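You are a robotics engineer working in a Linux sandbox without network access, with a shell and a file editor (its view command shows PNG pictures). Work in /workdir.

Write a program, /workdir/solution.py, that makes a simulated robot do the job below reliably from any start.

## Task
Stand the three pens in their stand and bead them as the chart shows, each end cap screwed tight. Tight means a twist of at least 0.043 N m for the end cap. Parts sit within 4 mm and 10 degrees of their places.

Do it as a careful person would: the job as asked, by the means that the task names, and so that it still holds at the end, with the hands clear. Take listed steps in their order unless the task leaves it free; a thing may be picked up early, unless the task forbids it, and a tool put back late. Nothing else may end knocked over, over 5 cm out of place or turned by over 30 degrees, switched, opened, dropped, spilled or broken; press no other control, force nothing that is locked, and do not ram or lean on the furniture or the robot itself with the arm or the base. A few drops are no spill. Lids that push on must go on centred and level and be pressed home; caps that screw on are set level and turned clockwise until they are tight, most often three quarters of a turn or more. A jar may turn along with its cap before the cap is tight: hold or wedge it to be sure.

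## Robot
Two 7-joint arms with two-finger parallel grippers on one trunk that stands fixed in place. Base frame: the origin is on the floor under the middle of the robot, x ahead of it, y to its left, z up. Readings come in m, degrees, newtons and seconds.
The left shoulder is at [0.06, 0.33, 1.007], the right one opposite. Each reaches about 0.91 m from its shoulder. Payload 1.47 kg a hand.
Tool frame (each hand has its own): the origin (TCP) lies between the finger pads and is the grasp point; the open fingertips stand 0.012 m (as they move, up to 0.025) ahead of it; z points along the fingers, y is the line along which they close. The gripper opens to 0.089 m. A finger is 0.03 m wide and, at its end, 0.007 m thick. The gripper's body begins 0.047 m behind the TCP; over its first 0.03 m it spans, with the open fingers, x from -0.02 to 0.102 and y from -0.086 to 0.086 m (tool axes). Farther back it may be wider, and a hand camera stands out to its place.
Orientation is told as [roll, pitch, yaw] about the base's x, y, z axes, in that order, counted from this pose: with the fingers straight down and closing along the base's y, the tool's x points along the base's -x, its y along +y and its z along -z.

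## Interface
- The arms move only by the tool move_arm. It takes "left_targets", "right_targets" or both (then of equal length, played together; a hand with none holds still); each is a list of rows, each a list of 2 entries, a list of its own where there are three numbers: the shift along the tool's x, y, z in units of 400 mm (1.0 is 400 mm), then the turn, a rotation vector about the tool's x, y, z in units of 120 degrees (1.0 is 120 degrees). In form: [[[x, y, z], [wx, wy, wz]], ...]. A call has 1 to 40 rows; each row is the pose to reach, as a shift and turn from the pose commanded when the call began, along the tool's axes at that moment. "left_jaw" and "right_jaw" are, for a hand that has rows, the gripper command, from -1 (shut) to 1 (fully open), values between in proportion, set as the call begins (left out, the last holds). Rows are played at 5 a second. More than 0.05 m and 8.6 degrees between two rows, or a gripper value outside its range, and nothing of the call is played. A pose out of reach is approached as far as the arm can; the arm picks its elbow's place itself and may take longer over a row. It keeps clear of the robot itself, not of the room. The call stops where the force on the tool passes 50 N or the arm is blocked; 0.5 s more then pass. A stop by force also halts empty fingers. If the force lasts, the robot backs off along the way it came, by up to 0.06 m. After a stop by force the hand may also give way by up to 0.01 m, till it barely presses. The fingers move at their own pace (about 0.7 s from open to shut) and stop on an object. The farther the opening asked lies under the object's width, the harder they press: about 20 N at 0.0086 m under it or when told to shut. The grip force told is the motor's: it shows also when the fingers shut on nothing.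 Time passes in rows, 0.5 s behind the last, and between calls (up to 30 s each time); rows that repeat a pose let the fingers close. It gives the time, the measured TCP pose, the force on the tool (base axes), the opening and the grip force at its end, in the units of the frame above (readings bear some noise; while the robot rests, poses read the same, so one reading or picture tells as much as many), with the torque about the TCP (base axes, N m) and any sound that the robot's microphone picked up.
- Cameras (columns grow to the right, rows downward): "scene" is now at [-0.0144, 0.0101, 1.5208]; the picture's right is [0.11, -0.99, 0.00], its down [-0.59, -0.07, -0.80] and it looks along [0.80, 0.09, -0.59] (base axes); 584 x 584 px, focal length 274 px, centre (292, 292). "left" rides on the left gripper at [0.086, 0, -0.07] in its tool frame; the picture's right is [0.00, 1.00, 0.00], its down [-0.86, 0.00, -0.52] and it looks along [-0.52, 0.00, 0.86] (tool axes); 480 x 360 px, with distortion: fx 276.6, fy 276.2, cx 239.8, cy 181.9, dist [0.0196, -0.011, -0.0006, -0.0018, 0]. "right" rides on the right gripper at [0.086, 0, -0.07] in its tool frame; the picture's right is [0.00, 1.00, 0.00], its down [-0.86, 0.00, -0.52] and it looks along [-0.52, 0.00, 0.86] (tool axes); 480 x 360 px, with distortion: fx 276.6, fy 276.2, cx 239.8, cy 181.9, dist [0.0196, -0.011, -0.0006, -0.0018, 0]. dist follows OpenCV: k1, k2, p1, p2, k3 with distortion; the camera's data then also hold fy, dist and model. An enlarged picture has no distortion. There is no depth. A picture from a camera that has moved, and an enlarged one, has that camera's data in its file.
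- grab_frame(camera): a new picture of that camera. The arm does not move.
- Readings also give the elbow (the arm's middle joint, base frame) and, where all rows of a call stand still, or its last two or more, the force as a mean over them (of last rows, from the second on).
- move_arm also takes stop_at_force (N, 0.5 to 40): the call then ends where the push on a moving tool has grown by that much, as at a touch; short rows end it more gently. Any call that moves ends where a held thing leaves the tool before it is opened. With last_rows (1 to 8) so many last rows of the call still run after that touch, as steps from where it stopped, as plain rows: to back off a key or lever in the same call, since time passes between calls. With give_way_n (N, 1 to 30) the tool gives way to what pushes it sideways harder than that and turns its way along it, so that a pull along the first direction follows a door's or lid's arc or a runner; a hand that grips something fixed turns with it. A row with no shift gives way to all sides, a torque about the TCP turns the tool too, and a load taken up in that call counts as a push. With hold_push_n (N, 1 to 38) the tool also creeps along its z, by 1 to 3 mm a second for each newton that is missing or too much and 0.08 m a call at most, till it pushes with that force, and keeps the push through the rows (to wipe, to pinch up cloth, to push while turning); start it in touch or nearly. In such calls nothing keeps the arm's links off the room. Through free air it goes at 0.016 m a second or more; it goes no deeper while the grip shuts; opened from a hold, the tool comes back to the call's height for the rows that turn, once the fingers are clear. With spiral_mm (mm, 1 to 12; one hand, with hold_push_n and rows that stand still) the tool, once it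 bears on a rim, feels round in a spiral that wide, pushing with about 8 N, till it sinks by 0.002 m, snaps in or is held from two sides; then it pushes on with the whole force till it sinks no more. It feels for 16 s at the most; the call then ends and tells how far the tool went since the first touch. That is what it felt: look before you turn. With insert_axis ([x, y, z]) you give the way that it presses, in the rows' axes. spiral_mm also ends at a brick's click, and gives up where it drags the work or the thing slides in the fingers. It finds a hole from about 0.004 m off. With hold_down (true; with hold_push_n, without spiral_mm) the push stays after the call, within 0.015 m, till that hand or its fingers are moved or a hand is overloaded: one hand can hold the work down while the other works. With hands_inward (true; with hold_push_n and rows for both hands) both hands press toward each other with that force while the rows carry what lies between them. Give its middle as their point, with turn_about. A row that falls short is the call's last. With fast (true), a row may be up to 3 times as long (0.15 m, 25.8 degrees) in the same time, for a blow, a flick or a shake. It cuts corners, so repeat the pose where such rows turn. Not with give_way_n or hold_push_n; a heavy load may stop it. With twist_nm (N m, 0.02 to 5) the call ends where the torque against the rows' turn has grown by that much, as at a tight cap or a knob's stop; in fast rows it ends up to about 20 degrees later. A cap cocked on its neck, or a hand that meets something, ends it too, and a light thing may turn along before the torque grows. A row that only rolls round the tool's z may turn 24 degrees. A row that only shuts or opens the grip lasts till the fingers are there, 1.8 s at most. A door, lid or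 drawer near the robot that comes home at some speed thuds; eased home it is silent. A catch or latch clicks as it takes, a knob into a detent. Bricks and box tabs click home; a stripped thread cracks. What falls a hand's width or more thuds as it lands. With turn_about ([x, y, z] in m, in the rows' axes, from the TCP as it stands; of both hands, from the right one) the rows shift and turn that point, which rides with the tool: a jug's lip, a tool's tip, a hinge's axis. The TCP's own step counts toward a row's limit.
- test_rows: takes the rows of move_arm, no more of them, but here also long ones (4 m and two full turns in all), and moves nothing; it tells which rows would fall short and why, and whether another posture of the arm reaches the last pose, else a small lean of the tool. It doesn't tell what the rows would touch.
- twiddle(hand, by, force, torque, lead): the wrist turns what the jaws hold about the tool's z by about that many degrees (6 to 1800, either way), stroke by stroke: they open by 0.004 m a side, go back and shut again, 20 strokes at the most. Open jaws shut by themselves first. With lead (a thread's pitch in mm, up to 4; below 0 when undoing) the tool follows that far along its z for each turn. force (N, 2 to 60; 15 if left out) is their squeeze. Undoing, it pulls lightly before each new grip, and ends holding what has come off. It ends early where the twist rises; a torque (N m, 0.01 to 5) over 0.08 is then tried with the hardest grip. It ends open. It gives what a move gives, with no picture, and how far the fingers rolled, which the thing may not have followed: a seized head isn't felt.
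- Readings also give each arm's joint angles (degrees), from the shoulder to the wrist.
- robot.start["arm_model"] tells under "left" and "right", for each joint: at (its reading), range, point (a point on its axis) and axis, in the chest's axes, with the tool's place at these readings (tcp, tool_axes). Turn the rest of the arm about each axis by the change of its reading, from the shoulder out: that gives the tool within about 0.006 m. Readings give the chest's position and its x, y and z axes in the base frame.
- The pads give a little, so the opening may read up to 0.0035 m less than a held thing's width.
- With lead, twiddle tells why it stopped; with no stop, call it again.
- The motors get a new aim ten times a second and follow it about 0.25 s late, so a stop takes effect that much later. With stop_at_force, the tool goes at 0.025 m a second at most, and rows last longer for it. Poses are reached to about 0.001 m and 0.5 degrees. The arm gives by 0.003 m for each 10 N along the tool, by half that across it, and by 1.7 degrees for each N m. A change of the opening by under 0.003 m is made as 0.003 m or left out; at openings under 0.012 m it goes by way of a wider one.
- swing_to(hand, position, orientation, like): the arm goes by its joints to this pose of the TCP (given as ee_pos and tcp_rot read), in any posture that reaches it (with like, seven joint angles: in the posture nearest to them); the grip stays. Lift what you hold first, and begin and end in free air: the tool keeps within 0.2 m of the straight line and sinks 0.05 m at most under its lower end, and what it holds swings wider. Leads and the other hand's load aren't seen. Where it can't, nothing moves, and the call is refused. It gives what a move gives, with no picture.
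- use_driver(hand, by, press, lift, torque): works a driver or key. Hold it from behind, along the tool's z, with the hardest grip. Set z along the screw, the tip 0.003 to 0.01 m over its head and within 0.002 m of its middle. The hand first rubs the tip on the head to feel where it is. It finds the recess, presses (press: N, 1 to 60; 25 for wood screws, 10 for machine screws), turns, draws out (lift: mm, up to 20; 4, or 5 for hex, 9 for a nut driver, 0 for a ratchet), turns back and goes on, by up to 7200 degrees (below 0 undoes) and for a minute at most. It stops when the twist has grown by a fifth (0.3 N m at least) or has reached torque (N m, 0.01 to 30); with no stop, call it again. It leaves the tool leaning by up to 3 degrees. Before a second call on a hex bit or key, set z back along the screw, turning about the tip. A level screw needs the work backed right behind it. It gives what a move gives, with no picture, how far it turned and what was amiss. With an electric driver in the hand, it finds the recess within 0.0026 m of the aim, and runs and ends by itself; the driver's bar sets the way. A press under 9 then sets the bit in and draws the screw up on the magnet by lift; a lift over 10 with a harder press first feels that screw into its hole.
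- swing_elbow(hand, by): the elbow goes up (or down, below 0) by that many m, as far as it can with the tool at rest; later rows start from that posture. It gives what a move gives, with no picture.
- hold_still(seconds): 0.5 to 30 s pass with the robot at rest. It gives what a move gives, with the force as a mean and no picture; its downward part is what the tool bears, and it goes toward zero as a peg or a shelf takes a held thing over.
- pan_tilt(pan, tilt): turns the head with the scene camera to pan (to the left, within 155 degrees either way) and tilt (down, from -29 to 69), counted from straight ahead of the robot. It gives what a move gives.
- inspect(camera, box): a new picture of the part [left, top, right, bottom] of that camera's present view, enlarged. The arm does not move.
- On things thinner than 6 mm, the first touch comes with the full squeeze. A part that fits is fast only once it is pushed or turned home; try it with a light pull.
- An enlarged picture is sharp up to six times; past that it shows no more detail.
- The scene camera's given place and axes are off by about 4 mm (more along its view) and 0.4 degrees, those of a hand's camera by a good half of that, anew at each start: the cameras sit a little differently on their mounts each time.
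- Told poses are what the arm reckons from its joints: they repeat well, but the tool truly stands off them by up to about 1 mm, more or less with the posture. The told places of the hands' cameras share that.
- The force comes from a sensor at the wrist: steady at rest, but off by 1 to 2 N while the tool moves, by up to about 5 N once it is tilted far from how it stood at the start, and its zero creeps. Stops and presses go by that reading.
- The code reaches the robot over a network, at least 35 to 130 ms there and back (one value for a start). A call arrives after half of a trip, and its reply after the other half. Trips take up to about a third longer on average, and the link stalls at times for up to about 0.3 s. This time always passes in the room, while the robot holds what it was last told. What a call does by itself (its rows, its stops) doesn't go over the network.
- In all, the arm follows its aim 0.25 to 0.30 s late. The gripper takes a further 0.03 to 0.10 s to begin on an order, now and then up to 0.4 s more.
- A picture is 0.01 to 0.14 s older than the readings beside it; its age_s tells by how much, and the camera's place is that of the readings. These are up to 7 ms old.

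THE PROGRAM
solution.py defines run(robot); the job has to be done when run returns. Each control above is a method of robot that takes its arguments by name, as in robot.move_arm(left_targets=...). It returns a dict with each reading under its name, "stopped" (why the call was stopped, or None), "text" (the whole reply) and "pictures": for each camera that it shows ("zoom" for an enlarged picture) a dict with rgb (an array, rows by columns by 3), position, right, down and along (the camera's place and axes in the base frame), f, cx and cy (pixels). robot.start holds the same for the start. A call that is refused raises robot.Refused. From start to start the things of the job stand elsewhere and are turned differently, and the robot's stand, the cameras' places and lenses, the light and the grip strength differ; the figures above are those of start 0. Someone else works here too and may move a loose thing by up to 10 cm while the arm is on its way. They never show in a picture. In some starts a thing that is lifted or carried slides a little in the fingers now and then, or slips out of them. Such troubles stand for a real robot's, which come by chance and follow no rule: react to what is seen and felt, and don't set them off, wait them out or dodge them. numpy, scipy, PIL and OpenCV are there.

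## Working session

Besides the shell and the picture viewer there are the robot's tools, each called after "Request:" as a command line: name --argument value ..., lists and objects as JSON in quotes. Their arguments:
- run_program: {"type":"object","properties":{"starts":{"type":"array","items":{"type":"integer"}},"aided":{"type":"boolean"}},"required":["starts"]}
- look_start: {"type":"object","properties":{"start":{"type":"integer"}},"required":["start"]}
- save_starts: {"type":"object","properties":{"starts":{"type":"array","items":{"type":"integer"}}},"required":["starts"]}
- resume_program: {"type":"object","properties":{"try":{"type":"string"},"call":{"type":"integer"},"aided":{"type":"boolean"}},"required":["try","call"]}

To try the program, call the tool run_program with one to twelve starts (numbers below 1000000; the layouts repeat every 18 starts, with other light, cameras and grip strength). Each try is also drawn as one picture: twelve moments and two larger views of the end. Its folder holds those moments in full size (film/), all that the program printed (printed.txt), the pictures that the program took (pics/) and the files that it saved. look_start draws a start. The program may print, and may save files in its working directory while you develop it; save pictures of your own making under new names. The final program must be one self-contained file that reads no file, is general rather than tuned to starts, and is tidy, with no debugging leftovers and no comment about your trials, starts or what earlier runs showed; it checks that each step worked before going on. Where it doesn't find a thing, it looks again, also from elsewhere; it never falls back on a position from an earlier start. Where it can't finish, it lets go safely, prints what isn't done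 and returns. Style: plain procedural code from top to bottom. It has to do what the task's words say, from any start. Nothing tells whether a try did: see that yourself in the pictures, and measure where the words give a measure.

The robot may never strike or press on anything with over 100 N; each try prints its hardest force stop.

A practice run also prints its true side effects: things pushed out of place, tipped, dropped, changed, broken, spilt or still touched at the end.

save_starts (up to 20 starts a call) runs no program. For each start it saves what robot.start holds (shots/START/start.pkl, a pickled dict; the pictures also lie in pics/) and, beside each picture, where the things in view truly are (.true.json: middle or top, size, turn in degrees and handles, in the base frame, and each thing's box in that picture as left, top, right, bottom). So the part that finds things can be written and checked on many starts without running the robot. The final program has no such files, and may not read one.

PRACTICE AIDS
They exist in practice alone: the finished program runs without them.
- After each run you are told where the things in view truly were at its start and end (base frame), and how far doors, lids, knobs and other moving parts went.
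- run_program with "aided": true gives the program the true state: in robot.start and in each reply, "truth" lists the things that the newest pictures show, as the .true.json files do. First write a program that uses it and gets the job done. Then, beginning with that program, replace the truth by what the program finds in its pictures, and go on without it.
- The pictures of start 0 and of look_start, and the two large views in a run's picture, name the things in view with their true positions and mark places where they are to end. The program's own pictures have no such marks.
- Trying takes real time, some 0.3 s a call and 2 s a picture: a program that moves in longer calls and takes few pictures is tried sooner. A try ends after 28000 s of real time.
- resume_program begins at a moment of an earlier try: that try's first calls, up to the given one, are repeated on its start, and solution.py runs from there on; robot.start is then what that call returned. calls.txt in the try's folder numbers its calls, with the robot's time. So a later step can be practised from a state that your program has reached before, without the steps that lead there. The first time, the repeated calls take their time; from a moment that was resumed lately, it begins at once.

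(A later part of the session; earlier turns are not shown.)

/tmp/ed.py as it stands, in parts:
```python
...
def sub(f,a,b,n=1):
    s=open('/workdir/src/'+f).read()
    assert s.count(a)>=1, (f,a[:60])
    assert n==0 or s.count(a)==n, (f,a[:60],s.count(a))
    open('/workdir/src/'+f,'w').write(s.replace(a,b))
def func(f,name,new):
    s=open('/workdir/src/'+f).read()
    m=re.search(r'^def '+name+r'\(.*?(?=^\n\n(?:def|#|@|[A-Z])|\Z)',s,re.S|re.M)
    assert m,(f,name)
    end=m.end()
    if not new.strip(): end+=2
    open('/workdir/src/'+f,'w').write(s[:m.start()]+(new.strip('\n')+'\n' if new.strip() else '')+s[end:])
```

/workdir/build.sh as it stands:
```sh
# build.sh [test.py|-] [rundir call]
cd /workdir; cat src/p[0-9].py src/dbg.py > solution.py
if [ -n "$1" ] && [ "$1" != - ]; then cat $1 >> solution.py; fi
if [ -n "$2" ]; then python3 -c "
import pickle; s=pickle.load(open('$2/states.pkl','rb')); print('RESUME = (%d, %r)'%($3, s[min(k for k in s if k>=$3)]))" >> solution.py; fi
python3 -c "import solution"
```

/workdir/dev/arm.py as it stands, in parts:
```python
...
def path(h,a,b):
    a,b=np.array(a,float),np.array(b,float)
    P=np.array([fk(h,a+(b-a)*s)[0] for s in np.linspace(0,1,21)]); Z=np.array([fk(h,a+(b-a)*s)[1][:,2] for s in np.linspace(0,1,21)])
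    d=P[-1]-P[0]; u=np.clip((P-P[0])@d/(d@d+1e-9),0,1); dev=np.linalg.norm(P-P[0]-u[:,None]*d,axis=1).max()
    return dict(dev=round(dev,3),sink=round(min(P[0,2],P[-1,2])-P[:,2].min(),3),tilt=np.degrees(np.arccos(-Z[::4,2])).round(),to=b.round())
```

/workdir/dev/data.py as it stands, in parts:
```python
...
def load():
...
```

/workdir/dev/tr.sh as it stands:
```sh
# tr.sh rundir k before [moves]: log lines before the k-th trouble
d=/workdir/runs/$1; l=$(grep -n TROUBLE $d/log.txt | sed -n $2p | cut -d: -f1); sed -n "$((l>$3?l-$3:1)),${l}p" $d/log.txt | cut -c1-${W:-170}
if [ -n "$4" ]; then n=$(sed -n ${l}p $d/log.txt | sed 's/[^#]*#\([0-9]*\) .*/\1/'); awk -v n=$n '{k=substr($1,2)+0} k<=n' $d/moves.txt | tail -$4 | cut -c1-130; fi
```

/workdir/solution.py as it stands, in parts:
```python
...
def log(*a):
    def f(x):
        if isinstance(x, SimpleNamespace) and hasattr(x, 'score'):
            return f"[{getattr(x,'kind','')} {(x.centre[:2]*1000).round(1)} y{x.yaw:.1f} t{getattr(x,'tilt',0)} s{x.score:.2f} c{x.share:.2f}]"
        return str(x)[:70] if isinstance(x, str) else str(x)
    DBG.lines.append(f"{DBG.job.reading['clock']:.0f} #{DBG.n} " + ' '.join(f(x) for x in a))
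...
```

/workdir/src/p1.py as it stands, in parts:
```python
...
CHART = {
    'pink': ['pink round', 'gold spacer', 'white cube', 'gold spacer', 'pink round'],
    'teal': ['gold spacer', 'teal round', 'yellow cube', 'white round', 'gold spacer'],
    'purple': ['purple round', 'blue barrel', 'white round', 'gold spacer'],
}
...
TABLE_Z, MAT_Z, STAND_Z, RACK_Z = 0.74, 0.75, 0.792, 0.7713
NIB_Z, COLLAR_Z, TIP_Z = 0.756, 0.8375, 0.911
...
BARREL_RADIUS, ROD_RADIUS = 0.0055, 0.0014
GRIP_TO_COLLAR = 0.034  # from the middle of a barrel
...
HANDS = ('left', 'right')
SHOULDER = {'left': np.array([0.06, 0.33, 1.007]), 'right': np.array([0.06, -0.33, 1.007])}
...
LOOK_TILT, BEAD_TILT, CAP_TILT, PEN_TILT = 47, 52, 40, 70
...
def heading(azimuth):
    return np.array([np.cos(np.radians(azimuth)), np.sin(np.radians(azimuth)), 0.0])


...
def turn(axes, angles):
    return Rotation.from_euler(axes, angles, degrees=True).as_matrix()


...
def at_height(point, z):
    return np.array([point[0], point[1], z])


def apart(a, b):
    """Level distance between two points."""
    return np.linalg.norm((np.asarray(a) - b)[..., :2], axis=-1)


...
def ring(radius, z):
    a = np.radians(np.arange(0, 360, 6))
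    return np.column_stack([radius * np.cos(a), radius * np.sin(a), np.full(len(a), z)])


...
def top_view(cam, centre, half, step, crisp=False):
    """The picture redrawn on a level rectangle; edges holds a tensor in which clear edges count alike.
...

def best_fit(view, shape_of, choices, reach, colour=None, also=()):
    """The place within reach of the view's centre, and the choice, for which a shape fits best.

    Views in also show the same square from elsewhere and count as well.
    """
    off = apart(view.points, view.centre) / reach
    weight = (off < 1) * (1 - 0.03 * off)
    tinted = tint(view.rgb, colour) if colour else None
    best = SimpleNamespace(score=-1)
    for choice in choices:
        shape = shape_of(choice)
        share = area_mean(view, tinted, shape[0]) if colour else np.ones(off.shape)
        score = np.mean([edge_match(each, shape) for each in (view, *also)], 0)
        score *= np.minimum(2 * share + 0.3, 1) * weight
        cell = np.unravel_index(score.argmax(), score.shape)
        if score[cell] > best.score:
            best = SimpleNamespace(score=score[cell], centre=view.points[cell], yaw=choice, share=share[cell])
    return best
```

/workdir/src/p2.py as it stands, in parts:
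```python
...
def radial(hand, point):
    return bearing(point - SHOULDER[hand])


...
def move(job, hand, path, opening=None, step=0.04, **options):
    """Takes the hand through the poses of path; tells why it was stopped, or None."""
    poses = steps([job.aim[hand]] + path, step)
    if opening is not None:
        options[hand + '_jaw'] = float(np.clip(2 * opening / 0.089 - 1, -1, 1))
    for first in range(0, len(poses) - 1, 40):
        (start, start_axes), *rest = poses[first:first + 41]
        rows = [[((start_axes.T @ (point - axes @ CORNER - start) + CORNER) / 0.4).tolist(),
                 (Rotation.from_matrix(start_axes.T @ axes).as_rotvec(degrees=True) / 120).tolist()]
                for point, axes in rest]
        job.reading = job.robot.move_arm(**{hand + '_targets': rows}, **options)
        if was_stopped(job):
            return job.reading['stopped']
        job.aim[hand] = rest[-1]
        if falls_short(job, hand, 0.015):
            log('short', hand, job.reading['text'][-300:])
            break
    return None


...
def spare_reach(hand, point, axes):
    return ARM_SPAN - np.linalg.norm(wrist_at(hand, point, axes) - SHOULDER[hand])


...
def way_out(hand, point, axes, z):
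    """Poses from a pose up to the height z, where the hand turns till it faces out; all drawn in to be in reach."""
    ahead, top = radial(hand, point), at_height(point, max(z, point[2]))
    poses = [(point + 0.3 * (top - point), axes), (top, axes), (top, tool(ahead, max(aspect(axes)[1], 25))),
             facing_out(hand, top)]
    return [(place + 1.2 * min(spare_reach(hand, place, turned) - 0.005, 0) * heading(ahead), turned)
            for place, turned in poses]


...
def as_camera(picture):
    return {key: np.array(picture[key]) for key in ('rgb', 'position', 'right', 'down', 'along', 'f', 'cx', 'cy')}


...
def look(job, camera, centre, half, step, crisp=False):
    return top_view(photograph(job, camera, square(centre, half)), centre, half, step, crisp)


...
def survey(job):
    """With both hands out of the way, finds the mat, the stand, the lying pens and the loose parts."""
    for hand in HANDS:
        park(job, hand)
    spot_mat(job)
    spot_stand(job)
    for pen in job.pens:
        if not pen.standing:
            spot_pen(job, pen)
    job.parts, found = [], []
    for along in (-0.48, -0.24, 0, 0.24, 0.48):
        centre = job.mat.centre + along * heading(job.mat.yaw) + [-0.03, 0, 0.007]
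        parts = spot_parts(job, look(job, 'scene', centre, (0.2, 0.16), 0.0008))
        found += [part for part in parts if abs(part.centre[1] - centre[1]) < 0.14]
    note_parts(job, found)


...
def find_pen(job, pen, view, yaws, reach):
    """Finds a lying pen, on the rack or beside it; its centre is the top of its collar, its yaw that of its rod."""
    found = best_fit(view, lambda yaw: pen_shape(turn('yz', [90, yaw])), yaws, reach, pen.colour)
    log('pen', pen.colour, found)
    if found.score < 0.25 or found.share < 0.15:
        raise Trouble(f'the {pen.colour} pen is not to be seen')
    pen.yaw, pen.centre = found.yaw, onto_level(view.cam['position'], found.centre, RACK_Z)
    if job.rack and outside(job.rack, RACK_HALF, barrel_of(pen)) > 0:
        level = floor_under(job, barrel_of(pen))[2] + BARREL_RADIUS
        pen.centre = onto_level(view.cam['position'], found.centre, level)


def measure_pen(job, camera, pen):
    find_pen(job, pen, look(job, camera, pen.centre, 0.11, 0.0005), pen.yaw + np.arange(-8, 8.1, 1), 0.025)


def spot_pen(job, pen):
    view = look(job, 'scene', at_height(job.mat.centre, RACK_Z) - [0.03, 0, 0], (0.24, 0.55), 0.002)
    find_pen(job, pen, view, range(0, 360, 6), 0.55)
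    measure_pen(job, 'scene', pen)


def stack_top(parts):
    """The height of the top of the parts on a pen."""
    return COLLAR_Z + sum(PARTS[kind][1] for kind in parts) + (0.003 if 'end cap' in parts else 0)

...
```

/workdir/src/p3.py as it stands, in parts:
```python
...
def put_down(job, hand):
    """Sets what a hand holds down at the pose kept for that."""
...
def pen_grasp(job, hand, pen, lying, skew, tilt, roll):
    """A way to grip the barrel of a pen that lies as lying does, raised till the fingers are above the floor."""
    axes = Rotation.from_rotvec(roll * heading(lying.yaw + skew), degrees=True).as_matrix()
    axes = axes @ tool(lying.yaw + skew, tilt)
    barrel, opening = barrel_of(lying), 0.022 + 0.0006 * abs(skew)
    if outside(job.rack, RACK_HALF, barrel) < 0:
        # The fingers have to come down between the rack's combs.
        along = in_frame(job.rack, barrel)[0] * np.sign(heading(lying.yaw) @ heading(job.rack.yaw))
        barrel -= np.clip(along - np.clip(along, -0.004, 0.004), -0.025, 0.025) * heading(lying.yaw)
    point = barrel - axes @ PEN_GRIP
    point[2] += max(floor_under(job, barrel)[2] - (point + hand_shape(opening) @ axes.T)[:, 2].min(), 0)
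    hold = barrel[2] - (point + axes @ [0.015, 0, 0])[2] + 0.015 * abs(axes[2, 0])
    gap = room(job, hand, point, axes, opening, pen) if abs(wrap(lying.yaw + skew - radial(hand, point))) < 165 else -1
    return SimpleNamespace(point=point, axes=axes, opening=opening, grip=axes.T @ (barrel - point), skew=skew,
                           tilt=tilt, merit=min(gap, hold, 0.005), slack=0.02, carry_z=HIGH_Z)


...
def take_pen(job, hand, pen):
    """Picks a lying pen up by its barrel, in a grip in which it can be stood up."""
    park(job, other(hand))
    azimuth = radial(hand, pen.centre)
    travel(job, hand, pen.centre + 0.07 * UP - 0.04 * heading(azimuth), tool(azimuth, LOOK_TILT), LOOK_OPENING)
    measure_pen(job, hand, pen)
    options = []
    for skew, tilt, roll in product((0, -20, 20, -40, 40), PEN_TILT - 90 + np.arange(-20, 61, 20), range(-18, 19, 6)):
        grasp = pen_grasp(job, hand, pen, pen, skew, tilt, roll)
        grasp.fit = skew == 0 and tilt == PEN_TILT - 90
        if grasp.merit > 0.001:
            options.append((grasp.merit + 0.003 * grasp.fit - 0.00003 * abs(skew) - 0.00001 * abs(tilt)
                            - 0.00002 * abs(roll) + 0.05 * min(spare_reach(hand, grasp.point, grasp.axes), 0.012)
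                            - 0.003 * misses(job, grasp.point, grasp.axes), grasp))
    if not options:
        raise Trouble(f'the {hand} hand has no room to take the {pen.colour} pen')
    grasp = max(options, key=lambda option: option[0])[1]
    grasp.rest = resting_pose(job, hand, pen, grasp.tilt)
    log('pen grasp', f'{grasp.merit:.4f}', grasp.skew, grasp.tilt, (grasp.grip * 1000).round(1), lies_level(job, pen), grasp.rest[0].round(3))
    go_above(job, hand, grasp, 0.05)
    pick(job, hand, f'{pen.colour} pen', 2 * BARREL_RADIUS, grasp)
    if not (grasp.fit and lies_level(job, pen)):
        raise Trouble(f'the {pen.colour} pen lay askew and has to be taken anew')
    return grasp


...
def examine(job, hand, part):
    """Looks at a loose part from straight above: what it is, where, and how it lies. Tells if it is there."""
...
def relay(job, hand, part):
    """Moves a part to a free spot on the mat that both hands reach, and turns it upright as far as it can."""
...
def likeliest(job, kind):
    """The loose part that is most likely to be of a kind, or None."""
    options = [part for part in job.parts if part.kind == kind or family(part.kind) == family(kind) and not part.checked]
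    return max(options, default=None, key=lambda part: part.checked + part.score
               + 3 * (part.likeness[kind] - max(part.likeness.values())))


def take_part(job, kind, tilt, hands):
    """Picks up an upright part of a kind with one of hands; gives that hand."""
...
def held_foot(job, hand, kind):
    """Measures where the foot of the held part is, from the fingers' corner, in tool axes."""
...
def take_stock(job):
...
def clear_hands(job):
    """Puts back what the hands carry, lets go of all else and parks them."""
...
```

Request:
run_program --starts '[20,21,25,26,29,30]' --aided true

```text
start 20: the program ran to its end; ended at 269 s after 185 calls; force stops 0; side effects: none; picture: runs/035_start20/film.png
truly, at the start (base frame, m): pen stand middle [0.798, -0.018, 0.771], turned -90.0 degrees; pink pen middle [0.753, 0.262, 0.771], turned 0.0 degrees; pink round bead middle [0.758, -0.328, 0.758], turned -79.0 degrees; gold spacer bead middle [0.579, 0.369, 0.754], turned 133.0 degrees; white cube bead middle [0.621, -0.333, 0.757], turned -90.0 degrees; gold spacer bead middle [0.798, -0.186, 0.754], turned -138.0 degrees; pink round bead middle [0.549, 0.148, 0.748], turned 101.0 degrees; teal pen middle [0.797, 0.262, 0.771], turned 0.0 degrees; gold spacer bead middle [0.703, -0.167, 0.754], turned -157.0 degrees; teal round bead middle [0.591, 0.319, 0.758], turned -80.0 degrees; yellow cube bead middle [0.673, -0.333, 0.757], turned -90.0 degrees; white round bead middle [0.656, -0.174, 0.758], turned 129.0 degrees; gold spacer bead middle [0.663, -0.128, 0.754], turned -48.0 degrees; purple pen middle [0.709, 0.262, 0.771], turned 0.0 degrees; purple round bead middle [0.673, -0.283, 0.758], turned -90.0 degrees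; blue barrel bead middle [0.621, -0.283, 0.762], turned -90.0 degrees
truly, at the end (base frame, m): pen stand middle [0.803, -0.016, 0.771], turned -89.0 degrees; pink pen middle [0.801, 0.049, 0.833], turned -20.0 degrees; pink round bead middle [0.758, -0.328, 0.758], turned -79.0 degrees; gold spacer bead middle [0.579, 0.369, 0.754], turned 133.0 degrees; white cube bead middle [0.621, -0.333, 0.757], turned -90.0 degrees; gold spacer bead middle [0.798, -0.186, 0.754], turned -138.0 degrees; pink round bead middle [0.549, 0.148, 0.748], turned 101.0 degrees; teal pen middle [0.803, -0.014, 0.833], turned -48.0 degrees; gold spacer bead middle [0.703, -0.167, 0.754], turned -157.0 degrees; teal round bead middle [0.591, 0.319, 0.758], turned -80.0 degrees; yellow cube bead middle [0.673, -0.333, 0.757], turned -90.0 degrees; white round bead middle [0.656, -0.174, 0.758], turned 129.0 degrees; gold spacer bead middle [0.663, -0.128, 0.754], turned -48.0 degrees; purple pen middle [0.803, -0.079, 0.833], turned -29.0 degrees; purple round bead middle [0.673, -0.283, 0.758], turned -90.0 degrees; blue barrel bead middle [0.621, -0.283, 0.762], turned -90.0 degrees
208 s: the pink pen is not to be seen
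done -0.3289 [(0, False), (0, False), (0, False)]

start 21: the program ran to its end; ended at 73 s after 59 calls; force stops 0; side effects: pen teal is still touched; picture: runs/035_start21/film.png
truly, at the start (base frame, m): pen stand middle [0.799, 0.028, 0.771], turned -90.0 degrees; pink pen middle [0.753, 0.308, 0.771], turned 0.0 degrees; pink round bead middle [0.739, -0.313, 0.758], turned 94.0 degrees; gold spacer bead middle [0.543, 0.383, 0.744], turned -163.0 degrees; white cube bead middle [0.622, -0.287, 0.757], turned -90.0 degrees; gold spacer bead middle [0.64, -0.082, 0.754], turned -35.0 degrees; pink round bead middle [0.544, 0.269, 0.748], turned -19.0 degrees; teal pen middle [0.797, 0.308, 0.771], turned 0.0 degrees; gold spacer bead middle [0.709, -0.113, 0.754], turned -141.0 degrees; teal round bead middle [0.578, 0.321, 0.758], turned 74.0 degrees; yellow cube bead middle [0.674, -0.287, 0.757], turned -90.0 degrees; white round bead middle [0.802, -0.178, 0.758], turned 154.0 degrees; gold spacer bead middle [0.637, -0.113, 0.754], turned 176.0 degrees; purple pen middle [0.709, 0.308, 0.771], turned 0.0 degrees; purple round bead middle [0.674, -0.237, 0.758], turned -90.0 degrees; blue barrel bead middle [0.622, -0.237, 0.762], turned -90.0 degrees
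truly, at the end (base frame, m): pen stand middle [0.799, 0.028, 0.771], turned -90.0 degrees; pink pen middle [0.753, 0.308, 0.771], turned 0.0 degrees; pink round bead middle [0.739, -0.313, 0.758], turned 94.0 degrees; gold spacer bead middle [0.543, 0.383, 0.744], turned -163.0 degrees; gold spacer bead middle [0.64, -0.082, 0.754], turned -35.0 degrees; pink round bead middle [0.544, 0.269, 0.748], turned -19.0 degrees; teal pen middle [0.847, 0.173, 1.007], turned -49.0 degrees; gold spacer bead middle [0.709, -0.113, 0.754], turned -141.0 degrees; teal round bead middle [0.578, 0.321, 0.758], turned 74.0 degrees; yellow cube bead middle [0.674, -0.287, 0.757], turned -90.0 degrees; white round bead middle [0.802, -0.178, 0.758], turned 154.0 degrees; gold spacer bead middle [0.637, -0.113, 0.754], turned 176.0 degrees; purple pen middle [0.709, 0.308, 0.771], turned 0.0 degrees; purple round bead middle [0.674, -0.237, 0.758], turned -90.0 degrees; blue barrel bead middle [0.622, -0.237, 0.762], turned -90.0 degrees; white round bead middle [0.548, 0.187, 0.748], turned -89.0 degrees
<run_path>.Trouble: the left hand did not get to its place (None)
 [1404, 1438, 1311, 793, 388, 306]
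67 #56 short left .0
right_joint angles: [-4.1, -17.1, -0.3, 147.2, 0.1, 2.9, -0.3]
righ
67 #56 TEST trouble the left hand did not get to its place (None)
73 #59 short left .1
right_joint angles: [-4.1, -17.1, -0.3, 147.2, 0.1, 2.9, -0.3]
righ
done -0.3281 [(0, False), (0, False), (0, False)]

start 25: the program ran to its end; ended at 77 s after 59 calls; force stops 0; side effects: pen teal is still touched; picture: runs/035_start25/film.png
truly, at the start (base frame, m): pen stand middle [0.798, -0.068, 0.771], turned -90.0 degrees; pink pen middle [0.753, 0.212, 0.771], turned 0.0 degrees; pink round bead middle [0.713, -0.429, 0.758], turned -165.0 degrees; gold spacer bead middle [0.66, 0.192, 0.754], turned -113.0 degrees; white cube bead middle [0.621, -0.383, 0.757], turned -90.0 degrees; gold spacer bead middle [0.695, -0.174, 0.754], turned -146.0 degrees; pink round bead middle [0.602, 0.307, 0.758], turned 142.0 degrees; teal pen middle [0.797, 0.212, 0.771], turned 0.0 degrees; gold spacer bead middle [0.609, -0.176, 0.754], turned 67.0 degrees; teal round bead middle [0.668, 0.126, 0.758], turned 16.0 degrees; yellow cube bead middle [0.673, -0.383, 0.757], turned -90.0 degrees; white round bead middle [0.668, -0.245, 0.758], turned 103.0 degrees; gold spacer bead middle [0.637, -0.287, 0.754], turned 36.0 degrees; purple pen middle [0.709, 0.212, 0.771], turned 0.0 degrees; purple round bead middle [0.673, -0.333, 0.758], turned -90.0 degrees; blue barrel bead middle [0.621, -0.333, 0.762], turned -90.0 degrees
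truly, at the end (base frame, m): pen stand middle [0.798, -0.068, 0.771], turned -90.0 degrees; pink pen middle [0.753, 0.212, 0.771], turned 0.0 degrees; pink round bead middle [0.713, -0.429, 0.758], turned -165.0 degrees; gold spacer bead middle [0.66, 0.192, 0.754], turned -113.0 degrees; white cube bead middle [0.621, -0.383, 0.757], turned -90.0 degrees; gold spacer bead middle [0.695, -0.174, 0.754], turned -146.0 degrees; pink round bead middle [0.602, 0.307, 0.758], turned 142.0 degrees; teal pen middle [0.856, 0.339, 1.001], turned 7.0 degrees; gold spacer bead middle [0.609, -0.176, 0.754], turned 67.0 degrees; teal round bead middle [0.668, 0.126, 0.758], turned 16.0 degrees; yellow cube bead middle [0.673, -0.383, 0.757], turned -90.0 degrees; white round bead middle [0.668, -0.245, 0.758], turned 103.0 degrees; purple pen middle [0.708, 0.212, 0.771], turned 0.0 degrees; purple round bead middle [0.673, -0.333, 0.758], turned -90.0 degrees; blue barrel bead middle [0.621, -0.333, 0.762], turned -90.0 degrees; white round bead middle [0.576, 0.21, 0.758], turned 8.0 degrees
<run_path>.Trouble: the left hand did not get to its place (None)
 [1404, 1438, 1311, 793, 388, 306]
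70 #56 short left ce: 0.1
right_joint angles: [-4.3, -17.0, 0.0, 147.2, 0.5, 2.8, -0.4]

70 #56 TEST trouble the left hand did not get to its place (None)
77 #59 short left e: 0.0
right_joint angles: [-4.3, -17.0, -0.1, 147.2, 0.5, 2.8, -0.4]

done -0.3279 [(0, False), (0, False), (0, False)]

start 26: the program ran to its end; ended at 334 s after 218 calls; force stops 0; side effects: none; picture: runs/035_start26/film.png
truly, at the start (base frame, m): pen stand middle [0.798, -0.018, 0.771], turned -90.0 degrees; pink pen middle [0.753, 0.262, 0.771], turned 0.0 degrees; pink round bead middle [0.737, -0.37, 0.758], turned -82.0 degrees; gold spacer bead middle [0.59, 0.09, 0.754], turned 73.0 degrees; white cube bead middle [0.621, -0.333, 0.757], turned -90.0 degrees; gold spacer bead middle [0.756, -0.197, 0.754], turned -119.0 degrees; pink round bead middle [0.553, 0.356, 0.748], turned 143.0 degrees; teal pen middle [0.797, 0.262, 0.771], turned 0.0 degrees; gold spacer bead middle [0.703, -0.132, 0.754], turned -50.0 degrees; teal round bead middle [0.62, 0.153, 0.758], turned -131.0 degrees; yellow cube bead middle [0.673, -0.333, 0.757], turned -90.0 degrees; white round bead middle [0.641, -0.144, 0.758], turned -96.0 degrees; gold spacer bead middle [0.759, -0.149, 0.754], turned -46.0 degrees; purple pen middle [0.709, 0.262, 0.771], turned 0.0 degrees; purple round bead middle [0.673, -0.283, 0.758], turned -90.0 degrees; blue barrel bead middle [0.621, -0.283, 0.762], turned -90.0 degrees
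truly, at the end (base frame, m): pen stand middle [0.803, -0.018, 0.771], turned -91.0 degrees; pink pen middle [0.804, 0.047, 0.833], turned -21.0 degrees; pink round bead middle [0.737, -0.37, 0.758], turned -82.0 degrees; gold spacer bead middle [0.59, 0.09, 0.754], turned 73.0 degrees; white cube bead middle [0.621, -0.333, 0.757], turned -90.0 degrees; gold spacer bead middle [0.756, -0.197, 0.754], turned -119.0 degrees; pink round bead middle [0.553, 0.356, 0.748], turned 143.0 degrees; teal pen middle [0.803, -0.018, 0.833], turned -132.0 degrees; gold spacer bead middle [0.703, -0.132, 0.754], turned -50.0 degrees; teal round bead middle [0.62, 0.153, 0.758], turned -131.0 degrees; yellow cube bead middle [0.673, -0.333, 0.757], turned -90.0 degrees; white round bead middle [0.641, -0.144, 0.758], turned -96.0 degrees; gold spacer bead middle [0.759, -0.149, 0.754], turned -46.0 degrees; purple pen middle [0.802, -0.083, 0.833], turned -25.0 degrees; purple round bead middle [0.673, -0.283, 0.758], turned -90.0 degrees; blue barrel bead middle [0.621, -0.283, 0.762], turned -90.0 degrees
210 s: the teal pen lay askew and has to be taken anew
done -0.3279 [(0, False), (0, False), (0, False)]

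start 29: the program ran to its end; ended at 276 s after 204 calls; force stops 0; side effects: none; picture: runs/035_start29/film.png
truly, at the start (base frame, m): pen stand middle [0.808, -0.021, 0.771], turned -91.0 degrees; pink pen middle [0.769, 0.26, 0.771], turned -1.0 degrees; pink round bead middle [0.759, -0.376, 0.758], turned -100.0 degrees; gold spacer bead middle [0.648, 0.234, 0.754], turned -179.0 degrees; white cube bead middle [0.625, -0.333, 0.757], turned -91.0 degrees; gold spacer bead middle [0.624, -0.137, 0.754], turned 134.0 degrees; pink round bead middle [0.545, 0.308, 0.748], turned 178.0 degrees; teal pen middle [0.813, 0.259, 0.771], turned -1.0 degrees; gold spacer bead middle [0.67, -0.228, 0.754], turned -81.0 degrees; teal round bead middle [0.555, 0.361, 0.748], turned -68.0 degrees; yellow cube bead middle [0.677, -0.334, 0.757], turned -91.0 degrees; white round bead middle [0.628, -0.183, 0.758], turned -91.0 degrees; gold spacer bead middle [0.617, -0.234, 0.754], turned -55.0 degrees; purple pen middle [0.725, 0.261, 0.771], turned -1.0 degrees; purple round bead middle [0.678, -0.284, 0.758], turned -91.0 degrees; blue barrel bead middle [0.626, -0.283, 0.762], turned -91.0 degrees
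truly, at the end (base frame, m): pen stand middle [0.808, -0.022, 0.771], turned -91.0 degrees; pink pen middle [0.769, 0.259, 0.771], turned 1.0 degrees; pink round bead middle [0.759, -0.376, 0.758], turned -100.0 degrees; gold spacer bead middle [0.648, 0.234, 0.754], turned -179.0 degrees; white cube bead middle [0.625, -0.333, 0.757], turned -91.0 degrees; gold spacer bead middle [0.624, -0.137, 0.754], turned 134.0 degrees; pink round bead middle [0.545, 0.308, 0.748], turned 178.0 degrees; teal pen middle [0.784, 0.249, 0.773], turned 154.0 degrees; gold spacer bead middle [0.67, -0.228, 0.754], turned -81.0 degrees; teal round bead middle [0.555, 0.361, 0.748], turned -68.0 degrees; yellow cube bead middle [0.677, -0.334, 0.757], turned -91.0 degrees; white round bead middle [0.628, -0.183, 0.758], turned -91.0 degrees; gold spacer bead middle [0.617, -0.234, 0.754], turned -55.0 degrees; purple pen middle [0.807, -0.085, 0.833], turned -48.0 degrees; purple round bead middle [0.678, -0.284, 0.758], turned -91.0 degrees; blue barrel bead middle [0.626, -0.283, 0.762], turned -91.0 degrees
208 s: the left hand has no room to take the teal pen
232 s: the left hand has no room to take the teal pen
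253 s: the left hand has no room to take the teal pen
276 s: the left hand has no room to take the teal pen
done -0.329 [(0, False), (0, False), (0, False)]

start 30: the program ran to its end; ended at 305 s after 201 calls; force stops 0; side effects: none; picture: runs/035_start30/film.png
truly, at the start (base frame, m): pen stand middle [0.79, 0.002, 0.771], turned 43.0 degrees; pink pen middle [0.753, 0.312, 0.771], turned 0.0 degrees; pink round bead middle [0.717, -0.23, 0.758], turned -178.0 degrees; gold spacer bead middle [0.565, 0.429, 0.744], turned 13.0 degrees; white cube bead middle [0.621, -0.283, 0.757], turned -90.0 degrees; gold spacer bead middle [0.626, -0.169, 0.754], turned 11.0 degrees; pink round bead middle [0.641, 0.442, 0.748], turned -80.0 degrees; teal pen middle [0.797, 0.312, 0.771], turned 0.0 degrees; gold spacer bead middle [0.634, -0.117, 0.754], turned -106.0 degrees; teal round bead middle [0.661, 0.197, 0.758], turned -54.0 degrees; yellow cube bead middle [0.673, -0.283, 0.757], turned -90.0 degrees; white round bead middle [0.659, -0.077, 0.758], turned -170.0 degrees; gold spacer bead middle [0.716, -0.156, 0.754], turned -23.0 degrees; purple pen middle [0.709, 0.312, 0.771], turned 0.0 degrees; purple round bead middle [0.673, -0.233, 0.758], turned -90.0 degrees; blue barrel bead middle [0.621, -0.233, 0.762], turned -90.0 degrees
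truly, at the end (base frame, m): pen stand middle [0.764, 0.023, 0.771], turned 57.0 degrees; pink pen middle [0.799, 0.078, 0.833], turned -21.0 degrees; pink round bead middle [0.717, -0.23, 0.758], turned -178.0 degrees; gold spacer bead middle [0.565, 0.429, 0.744], turned 13.0 degrees; white cube bead middle [0.621, -0.283, 0.757], turned -90.0 degrees; gold spacer bead middle [0.626, -0.169, 0.754], turned 11.0 degrees; pink round bead middle [0.641, 0.442, 0.748], turned -80.0 degrees; teal pen middle [0.764, 0.023, 0.833], turned -42.0 degrees; gold spacer bead middle [0.634, -0.117, 0.754], turned -106.0 degrees; teal round bead middle [0.661, 0.197, 0.758], turned -54.0 degrees; yellow cube bead middle [0.673, -0.283, 0.757], turned -90.0 degrees; white round bead middle [0.659, -0.077, 0.758], turned -170.0 degrees; gold spacer bead middle [0.716, -0.156, 0.754], turned -23.0 degrees; purple pen middle [0.729, -0.031, 0.833], turned -28.0 degrees; purple round bead middle [0.673, -0.233, 0.758], turned -90.0 degrees; blue barrel bead middle [0.621, -0.233, 0.762], turned -90.0 degrees
done -0.329 [(0, False), (0, False), (0, False)]
```

```bash
cd /workdir && for s in 21 25; do grep "TEST lay" runs/035_start$s/log.txt; tail -7 runs/035_start$s/moves.txt | head -4| cut -c1-120; done; sh dev/tr.sh 035_start20 1 3; grep TEST runs/035_start20/log.txt; sh dev/tr.sh 035_start29 1 2; grep TEST runs/035_start29/log.txt;
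```

```text
58 #53 TEST lay teal [0.781 0.19  0.762] 200
#53 58 move_ left [0.793 0.334 0.82 ] q[  3  57   3  59 -29  57 -69] e[0.33 0.31 1.12] F[0.0, -0.3, -0.1] w0.0108
#54 63 move_ left [0.789 0.357 1.008] q[ -3  25   0 100  -1   8   1] e[0.23 0.34 1.25] F[-0.3, -0.1, 0.0] w0.0108
#55 64 swing left [0.82  0.209 1.008] q[ 9 32  0 88  0 13  0] e[0.26 0.3  1.23] F[0.2, -0.1, 0.4] w0.0108
#56 67 move_ left [0.824 0.198 1.007] q[  9  61   5  24  -5  74 -39] e[0.34 0.28 1.1 ] F[0.0, 0.2, 0.0] w0.0108
62 #53 TEST lay teal [0.793 0.328 0.762] 154
#53 62 move_ left [0.792 0.235 0.82 ] q[ 13  63   2  48 -27  65 -64] e[0.34 0.27 1.09] F[-0.3, -0.9, 0.2] w0.0109
#54 67 move_ left [0.787 0.258 1.009] q[ 5 25  0 99  0  9  0] e[0.23 0.31 1.25] F[-0.3, 0.3, 0.7] w0.0109
#55 68 swing left [0.83  0.306 1.008] q[ 2 33  0 87  1 13 -1] e[0.26 0.32 1.23] F[-0.7, -0.3, 0.6] w0.0109
#56 70 move_ left [0.836 0.317 1.008] q[ 2 62 -6 21  5 75 42] e[0.34 0.33 1.1 ] F[-0.4, -0.2, 0.6] w0.0109
189 #134 stand left [ [802. -16.] y90.5 t0 s0.60 c1.00]
197 #137 insert 0.005 -0.0001 [0.2, -0.9, 0.4]
208 #146 pen pink [ [563.5  64.3] y270.0 t0 s0.15 c0.00]
208 #146 TROUBLE the pink pen is not to be seen
62 #53 TEST lay teal [0.671 0.31  0.762] 269
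103 #80 TEST trouble the pink pen is not to be seen
195 #135 insert 0.005 -0.0001 [-0.3, 0.8, -0.9]
208 #144 pen teal [ [782.5 246. ] y244.0 t0 s0.56 c0.77]
208 #144 TROUBLE the left hand has no room to take the teal pen
64 #53 TEST lay purple [0.632 0.206 0.762] 95
121 #86 TEST drop teal [-0.01 -0.01  0.  ] -21
```

```bash
cd /workdir && grep "pen pink" runs/035_start20/log.txt; ls runs/035_start20/pics | grep png | tr '\n' ' ' | cut -c1-900 | sed 's/_zoom.png//g'
```

```text
28 #25 pen pink [ [762. 264.] y270.0 t0 s0.57 c0.61]
28 #26 pen pink [ [755.5 262.5] y270.0 t0 s0.62 c0.67]
28 #34 pen pink [ [760. 264.] y270.0 t0 s0.42 c0.66]
28 #35 pen pink [ [755.5 262. ] y270.0 t0 s0.62 c0.71]
88 #67 pen pink [ [540. 156.] y90.0 t0 s0.40 c0.17]
88 #68 pen pink [ [559.3 159.9] y91.0 t0 s0.34 c0.16]
103 #80 pen pink [ [556.8 176.9] y85.0 t0 s0.19 c0.16]
110 #89 pen pink [ [546.  82.] y276.0 t0 s0.40 c0.18]
110 #90 pen pink [ [559.5  88.8] y270.0 t0 s0.37 c0.16]
208 #146 pen pink [ [563.5  64.3] y270.0 t0 s0.15 c0.00]
216 #155 pen pink [ [758. 266.] y270.0 t0 s0.52 c0.69]
216 #156 pen pink [ [756.  262.5] y270.0 t0 s0.55 c0.69]
228 #164 pen pink [ [754. 258.] y270.0 t0 s0.58 c0.75]
000_left.png 000_right.png 000_scene.png 005_scene.png 006 007 008 009 013 014 015 021 022 023 027 028 029 030 031 033 034 035 036 037 038 039 041 042 043 044 045 047 048 049 050 051 055 078 079 080 081 082 083 084 086 087 088 089 090 091 092 096 103 104 105 107 108 109 110 111 112 113 114 116 117 118 121 134 148 
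```

```bash
cd /workdir && python3 - <<'E'
import cv2,numpy as np
a=[cv2.imread(f'runs/035_start20/pics/{n}_zoom.png') for n in ('036','081')]
cv2.imwrite('pics/m.png',np.hstack(a))
E
```

```text
(no output)
```

View /workdir/pics/m.png

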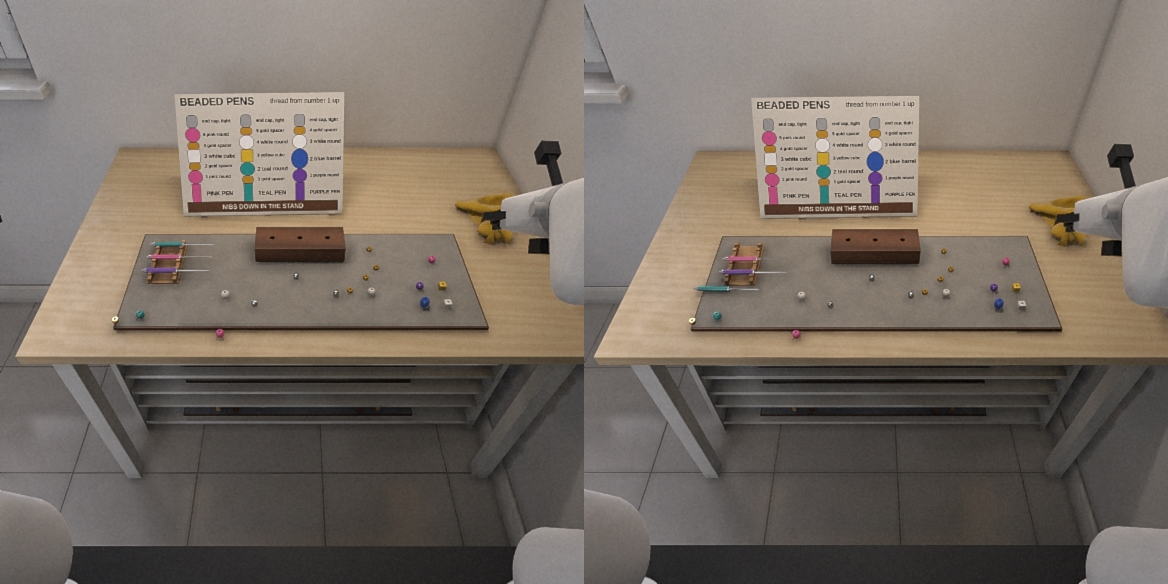

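```bash
cd /workdir && cat > /tmp/e4.py <<'E'
exec(open('/workdir/dev/ed.py').read())
sub('p1.py',"def best_fit(view, shape_of, choices, reach, colour=None, also=()):","def best_fit(view, shape_of, choices, reach, colour=None, also=(), untinted=0.3):")
sub('p1.py',"""    Views in also show the same square from elsewhere and count as well.
""","""    Views in also show the same square from elsewhere and count as well. A fit without the colour counts untinted.
""")
sub('p1.py',"np.minimum(2 * share + 0.3, 1) * weight","np.clip(2 * share + untinted, 0, 1) * weight")
func('p1.py','pen_shape','''
def pen_shape(yaw):
    """Barrel and rod of a lying pen, from the top of its collar."""
    barrel = np.vstack([ring(BARREL_RADIUS, 0), ring(BARREL_RADIUS, -0.071), [[0, 0, NIB_Z - COLLAR_Z]]])
    rod = np.vstack([ring(ROD_RADIUS, 0), ring(ROD_RADIUS, TIP_Z - COLLAR_Z)])
    return [body @ turn('yz', [90, yaw]).T for body in (barrel, rod)]
''')
sub('p2.py',"best_fit(view, lambda yaw: pen_shape(turn('yz', [90, yaw])), yaws, reach, pen.colour)","best_fit(view, pen_shape, yaws, reach, pen.colour)")
func('p2.py','measure_pen','')
func('p2.py','spot_pen','''
def spot_pen(job, pen):
    """Finds a pen's barrel with the scene camera, then, enlarged, the way that its rod points."""
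    view = look(job, 'scene', at_height(job.mat.centre, RACK_Z) - [0.03, 0, 0], (0.23, 0.55), 0.002)
    barrel = best_fit(view, lambda yaw: [pen_shape(yaw)[0] + GRIP_TO_COLLAR * heading(yaw)], range(0, 360, 6), 0.55,
                      pen.colour, untinted=-0.2)
    log('barrel', barrel)
    find_pen(job, pen, look(job, 'scene', barrel.centre, 0.13, 0.0007), barrel.yaw + np.r_[-8:9, 172:189], 0.06)
''')
sub('p3.py',"    measure_pen(job, hand, pen)\n","    find_pen(job, pen, look(job, hand, pen.centre, 0.11, 0.0005), pen.yaw + np.arange(-8, 8.1, 1), 0.025)\n")
sub('p2.py',"""    return [(place + 1.2 * min(spare_reach(hand, place, turned) - 0.005, 0) * heading(ahead), turned)
            for place, turned in poses]""","""    return [(place + 1.2 * min(spare_reach(hand, place, turned) - spare, 0) * heading(ahead), turned)
            for (place, turned), spare in zip(poses, (0.005, 0.005, 0.03, 0.005))]""")
sub('p3.py',"tilt=tilt, merit=min(gap, hold, 0.005), slack","tilt=tilt, hold=hold, merit=min(gap, hold, 0.005), slack")
sub('p3.py',"        if grasp.merit > 0.001:\n","        if grasp.hold > 0.001 and grasp.merit > -0.005:\n")
sub('p2.py',"log('short', hand, job.reading['text'][-300:])","log('short', hand)")
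E
python3 /tmp/e4.py && sh build.sh && cat > dev/sp.py <<'E'
import sys,glob,pickle,json; sys.path.insert(0,'/workdir')
from solution import *
# coarse barrel search on stored wide scene pictures
for f in ['035_start20/pics/036','035_start20/pics/081','035_start29/pics/036','035_start30/pics/036','035_start26/pics/036','035_start25/pics/036','035_start21/pics/036','034_start0/pics/035','034_start19/pics/035']:
    f='/workdir/runs/'+f+'_zoom'; cam=json.load(open(f+'.json')); cam['rgb']=cv2.imread(f+'.png')[...,::-1]; cam=as_camera(cam); 
    s=pickle.load(open(f.split('/pics')[0]+'/states.pkl','rb')); job=SimpleNamespace(**pickle.loads(s[max(s)]))
    cam['rgb']=np.float32(cam['rgb']*job.gain['scene'])
    view=top_view(cam,at_height(job.mat.centre, RACK_Z) - [0.03, 0, 0], (0.23, 0.55), 0.002); o=[]
    for c in CHART:
        sh=lambda yaw: [pen_shape(yaw)[0] + GRIP_TO_COLLAR * heading(yaw)]
        b=best_fit(view,sh,range(0,360,6),0.55,c,untinted=-0.2)
        v2=copy.copy(view); v2.rgb=view.rgb.copy(); v2.rgb[apart(view.points,b.centre)<0.06]=128
        b2=best_fit(v2,sh,range(0,360,6),0.55,c,untinted=-0.2)
        o.append(f'{b.centre[:2].round(3)} {b.yaw} {b.score:.2f} c{b.share:.2f} next {b2.score:.2f}')
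    print(round(cam['f']+0),' | '.join(o))
E
python3 dev/sp.py
```

```text
459 [0.764 0.294] 270 0.56 c0.61 next 0.10 | [0.806 0.3  ] 270 0.47 c0.64 next 0.07 | [0.718 0.298] 270 0.54 c0.65 next 0.09
454 [0.762 0.296] 270 0.53 c0.65 next 0.09 | [0.664 0.344] 90 0.55 c0.71 next 0.07 | [0.718 0.298] 270 0.51 c0.64 next 0.09
457 [0.766 0.298] 264 0.52 c0.61 next 0.09 | [0.814 0.306] 84 0.52 c0.60 next 0.06 | [0.726 0.298] 270 0.47 c0.56 next 0.10
463 [0.768 0.35 ] 270 0.52 c0.63 next 0.08 | [0.81  0.362] 84 0.48 c0.60 next 0.07 | [0.72  0.358] 90 0.49 c0.59 next 0.10
457 [0.756 0.296] 270 0.59 c0.70 next 0.10 | [0.8  0.31] 90 0.49 c0.70 next 0.06 | [0.712 0.298] 270 0.49 c0.63 next 0.11
460 [0.762 0.236] 270 0.59 c0.65 next 0.11 | [0.806 0.24 ] 270 0.50 c0.64 next 0.07 | [0.716 0.244] 84 0.47 c0.57 next 0.10
468 [0.786 0.348] 270 0.60 c0.69 next 0.10 | [0.832 0.352] 270 0.49 c0.64 next 0.10 | [0.74  0.352] 270 0.55 c0.63 next 0.11
1635 [ 0.456 -0.464] 0 0.00 c0.00 next 0.00 | [0.64 0.28] 258 0.13 c0.70 next 0.00 | [ 0.456 -0.464] 0 0.00 c0.00 next 0.00Traceback (most recent call last):
  File "/workdir/dev/sp.py", line 5, in <module>
    f='/workdir/runs/'+f+'_zoom'; cam=json.load(open(f+'.json')); cam['rgb']=cv2.imread(f+'.png')[...,::-1]; cam=as_camera(cam);
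                                                ~~~~^^^^^^^^^^^
FileNotFoundError: [Errno 2] No such file or directory: '/workdir/runs/034_start19/pics/035_zoom.json'
```

```bash
cd /workdir && cat > dev/t_lay.py <<'E'

def TEST(job):
    take_stock(job); survey(job)
    for kind in ('end cap', 'blue barrel', 'end cap', 'gold spacer'):
        try:
            part = likeliest(job, kind)
            hand = min(HANDS, key=lambda h: apart(part.centre, SHOULDER[h]))
            if not examine(job, hand, part): continue
            part.tilt, part.yaw = 90, radial(hand, part.centre) + np.random.choice([0, 180])
            log('TEST topple', kind)
            relay(job, hand, part)
            part.checked = True; part.score = 2
            log('TEST retake', kind)
            hand = take_part(job, kind, CAP_TILT if kind == 'end cap' else BEAD_TILT, HANDS)
            held_foot(job, hand, kind)
            log('TEST OK', kind)
            put_down(job, hand)
        except Trouble as t:
            log('TEST trouble', t); clear_hands(job); survey(job)
    clear_hands(job)
E
sh build.sh dev/t_lay.py
```

```text
(no output)
```

Request:
run_program --starts '[0,20,24]' --aided true

```text
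start 0: the program ran to its end; ended at 287 s after 208 calls; force stops 0; side effects: none; picture: runs/036_start0/film.png
truly, at the start (base frame, m): pen stand middle [0.798, 0.082, 0.771], turned -90.0 degrees; pink pen middle [0.753, 0.362, 0.771], turned 0.0 degrees; pink round bead middle [0.753, -0.263, 0.758], turned 171.0 degrees; gold spacer bead middle [0.58, 0.356, 0.754], turned -146.0 degrees; white cube bead middle [0.621, -0.233, 0.757], turned -90.0 degrees; gold spacer bead middle [0.623, -0.092, 0.754], turned 70.0 degrees; pink round bead middle [0.58, 0.432, 0.758], turned 97.0 degrees; teal pen middle [0.797, 0.362, 0.771], turned 0.0 degrees; gold spacer bead middle [0.672, -0.081, 0.754], turned -6.0 degrees; teal round bead middle [0.662, 0.261, 0.758], turned 120.0 degrees; yellow cube bead middle [0.673, -0.233, 0.757], turned -90.0 degrees; white round bead middle [0.64, -0.059, 0.758], turned -6.0 degrees; gold spacer bead middle [0.673, -0.133, 0.754], turned -90.0 degrees; purple pen middle [0.709, 0.362, 0.771], turned 0.0 degrees; purple round bead middle [0.673, -0.183, 0.758], turned -90.0 degrees; blue barrel bead middle [0.621, -0.183, 0.762], turned -90.0 degrees
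truly, at the end (base frame, m): pen stand middle [0.798, 0.082, 0.771], turned -90.0 degrees; pink pen middle [0.753, 0.362, 0.771], turned 0.0 degrees; pink round bead middle [0.753, -0.263, 0.758], turned 171.0 degrees; gold spacer bead middle [0.58, 0.356, 0.754], turned -146.0 degrees; white cube bead middle [0.621, -0.233, 0.757], turned -90.0 degrees; gold spacer bead middle [0.623, -0.092, 0.754], turned 70.0 degrees; pink round bead middle [0.58, 0.432, 0.758], turned 97.0 degrees; teal pen middle [0.797, 0.362, 0.771], turned 0.0 degrees; gold spacer bead middle [0.672, -0.081, 0.754], turned -6.0 degrees; teal round bead middle [0.662, 0.261, 0.758], turned 120.0 degrees; yellow cube bead middle [0.673, -0.233, 0.757], turned -90.0 degrees; white round bead middle [0.64, -0.059, 0.758], turned -6.0 degrees; gold spacer bead middle [0.61, 0.039, 0.754], turned -150.0 degrees; purple pen middle [0.709, 0.362, 0.771], turned 0.0 degrees; purple round bead middle [0.673, -0.183, 0.758], turned -90.0 degrees; blue barrel bead middle [0.613, -0.179, 0.762], turned -75.0 degrees
done -0.332 [(0, False), (0, False), (0, False)]

start 20: the program ran to its end; ended at 387 s after 264 calls; force stops 0; side effects: none; picture: runs/036_start20/film.png
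truly, at the start (base frame, m): pen stand middle [0.798, -0.018, 0.771], turned -90.0 degrees; pink pen middle [0.753, 0.262, 0.771], turned 0.0 degrees; pink round bead middle [0.758, -0.328, 0.758], turned -79.0 degrees; gold spacer bead middle [0.579, 0.369, 0.754], turned 133.0 degrees; white cube bead middle [0.621, -0.333, 0.757], turned -90.0 degrees; gold spacer bead middle [0.798, -0.186, 0.754], turned -138.0 degrees; pink round bead middle [0.549, 0.148, 0.748], turned 101.0 degrees; teal pen middle [0.797, 0.262, 0.771], turned 0.0 degrees; gold spacer bead middle [0.703, -0.167, 0.754], turned -157.0 degrees; teal round bead middle [0.591, 0.319, 0.758], turned -80.0 degrees; yellow cube bead middle [0.673, -0.333, 0.757], turned -90.0 degrees; white round bead middle [0.656, -0.174, 0.758], turned 129.0 degrees; gold spacer bead middle [0.663, -0.128, 0.754], turned -48.0 degrees; purple pen middle [0.709, 0.262, 0.771], turned 0.0 degrees; purple round bead middle [0.673, -0.283, 0.758], turned -90.0 degrees; blue barrel bead middle [0.621, -0.283, 0.762], turned -90.0 degrees
truly, at the end (base frame, m): pen stand middle [0.798, -0.018, 0.771], turned -90.0 degrees; pink pen middle [0.753, 0.262, 0.771], turned 0.0 degrees; pink round bead middle [0.758, -0.328, 0.758], turned -79.0 degrees; gold spacer bead middle [0.579, 0.369, 0.754], turned 133.0 degrees; white cube bead middle [0.621, -0.333, 0.757], turned -90.0 degrees; gold spacer bead middle [0.798, -0.186, 0.754], turned -138.0 degrees; pink round bead middle [0.549, 0.148, 0.748], turned 101.0 degrees; teal pen middle [0.797, 0.262, 0.771], turned 0.0 degrees; gold spacer bead middle [0.703, -0.167, 0.754], turned -157.0 degrees; teal round bead middle [0.591, 0.319, 0.758], turned -80.0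 degrees; yellow cube bead middle [0.673, -0.333, 0.757], turned -90.0 degrees; white round bead middle [0.613, -0.115, 0.758], turned 129.0 degrees; gold spacer bead middle [0.663, -0.128, 0.754], turned -48.0 degrees; purple pen middle [0.709, 0.262, 0.771], turned 0.0 degrees; purple round bead middle [0.673, -0.283, 0.758], turned -90.0 degrees; blue barrel bead middle [0.608, -0.241, 0.762], turned -80.0 degrees
done -0.3299 [(0, False), (0, False), (0, False)]

start 24: the program ran to its end; ended at 358 s after 241 calls; force stops 0; side effects: none; picture: runs/036_start24/film.png
truly, at the start (base frame, m): pen stand middle [0.798, -0.068, 0.771], turned -90.0 degrees; pink pen middle [0.753, 0.212, 0.771], turned 0.0 degrees; pink round bead middle [0.732, -0.412, 0.758], turned 65.0 degrees; gold spacer bead middle [0.612, 0.141, 0.754], turned -163.0 degrees; white cube bead middle [0.621, -0.383, 0.757], turned -90.0 degrees; gold spacer bead middle [0.699, -0.19, 0.754], turned 112.0 degrees; pink round bead middle [0.657, 0.181, 0.758], turned 13.0 degrees; teal pen middle [0.797, 0.212, 0.771], turned 0.0 degrees; gold spacer bead middle [0.615, -0.196, 0.754], turned -76.0 degrees; teal round bead middle [0.537, 0.139, 0.748], turned 18.0 degrees; yellow cube bead middle [0.673, -0.383, 0.757], turned -90.0 degrees; white round bead middle [0.654, -0.184, 0.758], turned 146.0 degrees; gold spacer bead middle [0.743, -0.197, 0.754], turned 178.0 degrees; purple pen middle [0.709, 0.212, 0.771], turned 0.0 degrees; purple round bead middle [0.673, -0.333, 0.758], turned -90.0 degrees; blue barrel bead middle [0.621, -0.333, 0.762], turned -90.0 degrees
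truly, at the end (base frame, m): pen stand middle [0.798, -0.068, 0.771], turned -90.0 degrees; pink pen middle [0.753, 0.212, 0.771], turned 0.0 degrees; pink round bead middle [0.732, -0.412, 0.758], turned 65.0 degrees; gold spacer bead middle [0.612, 0.141, 0.754], turned -163.0 degrees; white cube bead middle [0.621, -0.383, 0.757], turned -90.0 degrees; gold spacer bead middle [0.699, -0.19, 0.754], turned 112.0 degrees; pink round bead middle [0.657, 0.181, 0.758], turned 13.0 degrees; teal pen middle [0.797, 0.212, 0.771], turned 0.0 degrees; gold spacer bead middle [0.615, -0.196, 0.754], turned -76.0 degrees; teal round bead middle [0.537, 0.139, 0.748], turned 18.0 degrees; yellow cube bead middle [0.673, -0.383, 0.757], turned -90.0 degrees; white round bead middle [0.654, -0.184, 0.758], turned 146.0 degrees; gold spacer bead middle [0.743, -0.197, 0.754], turned 178.0 degrees; purple pen middle [0.709, 0.212, 0.771], turned 0.0 degrees; purple round bead middle [0.673, -0.333, 0.758], turned -90.0 degrees; blue barrel bead middle [0.668, -0.24, 0.762], turned -82.0 degrees
done -0.3311 [(0, False), (0, False), (0, False)]
```

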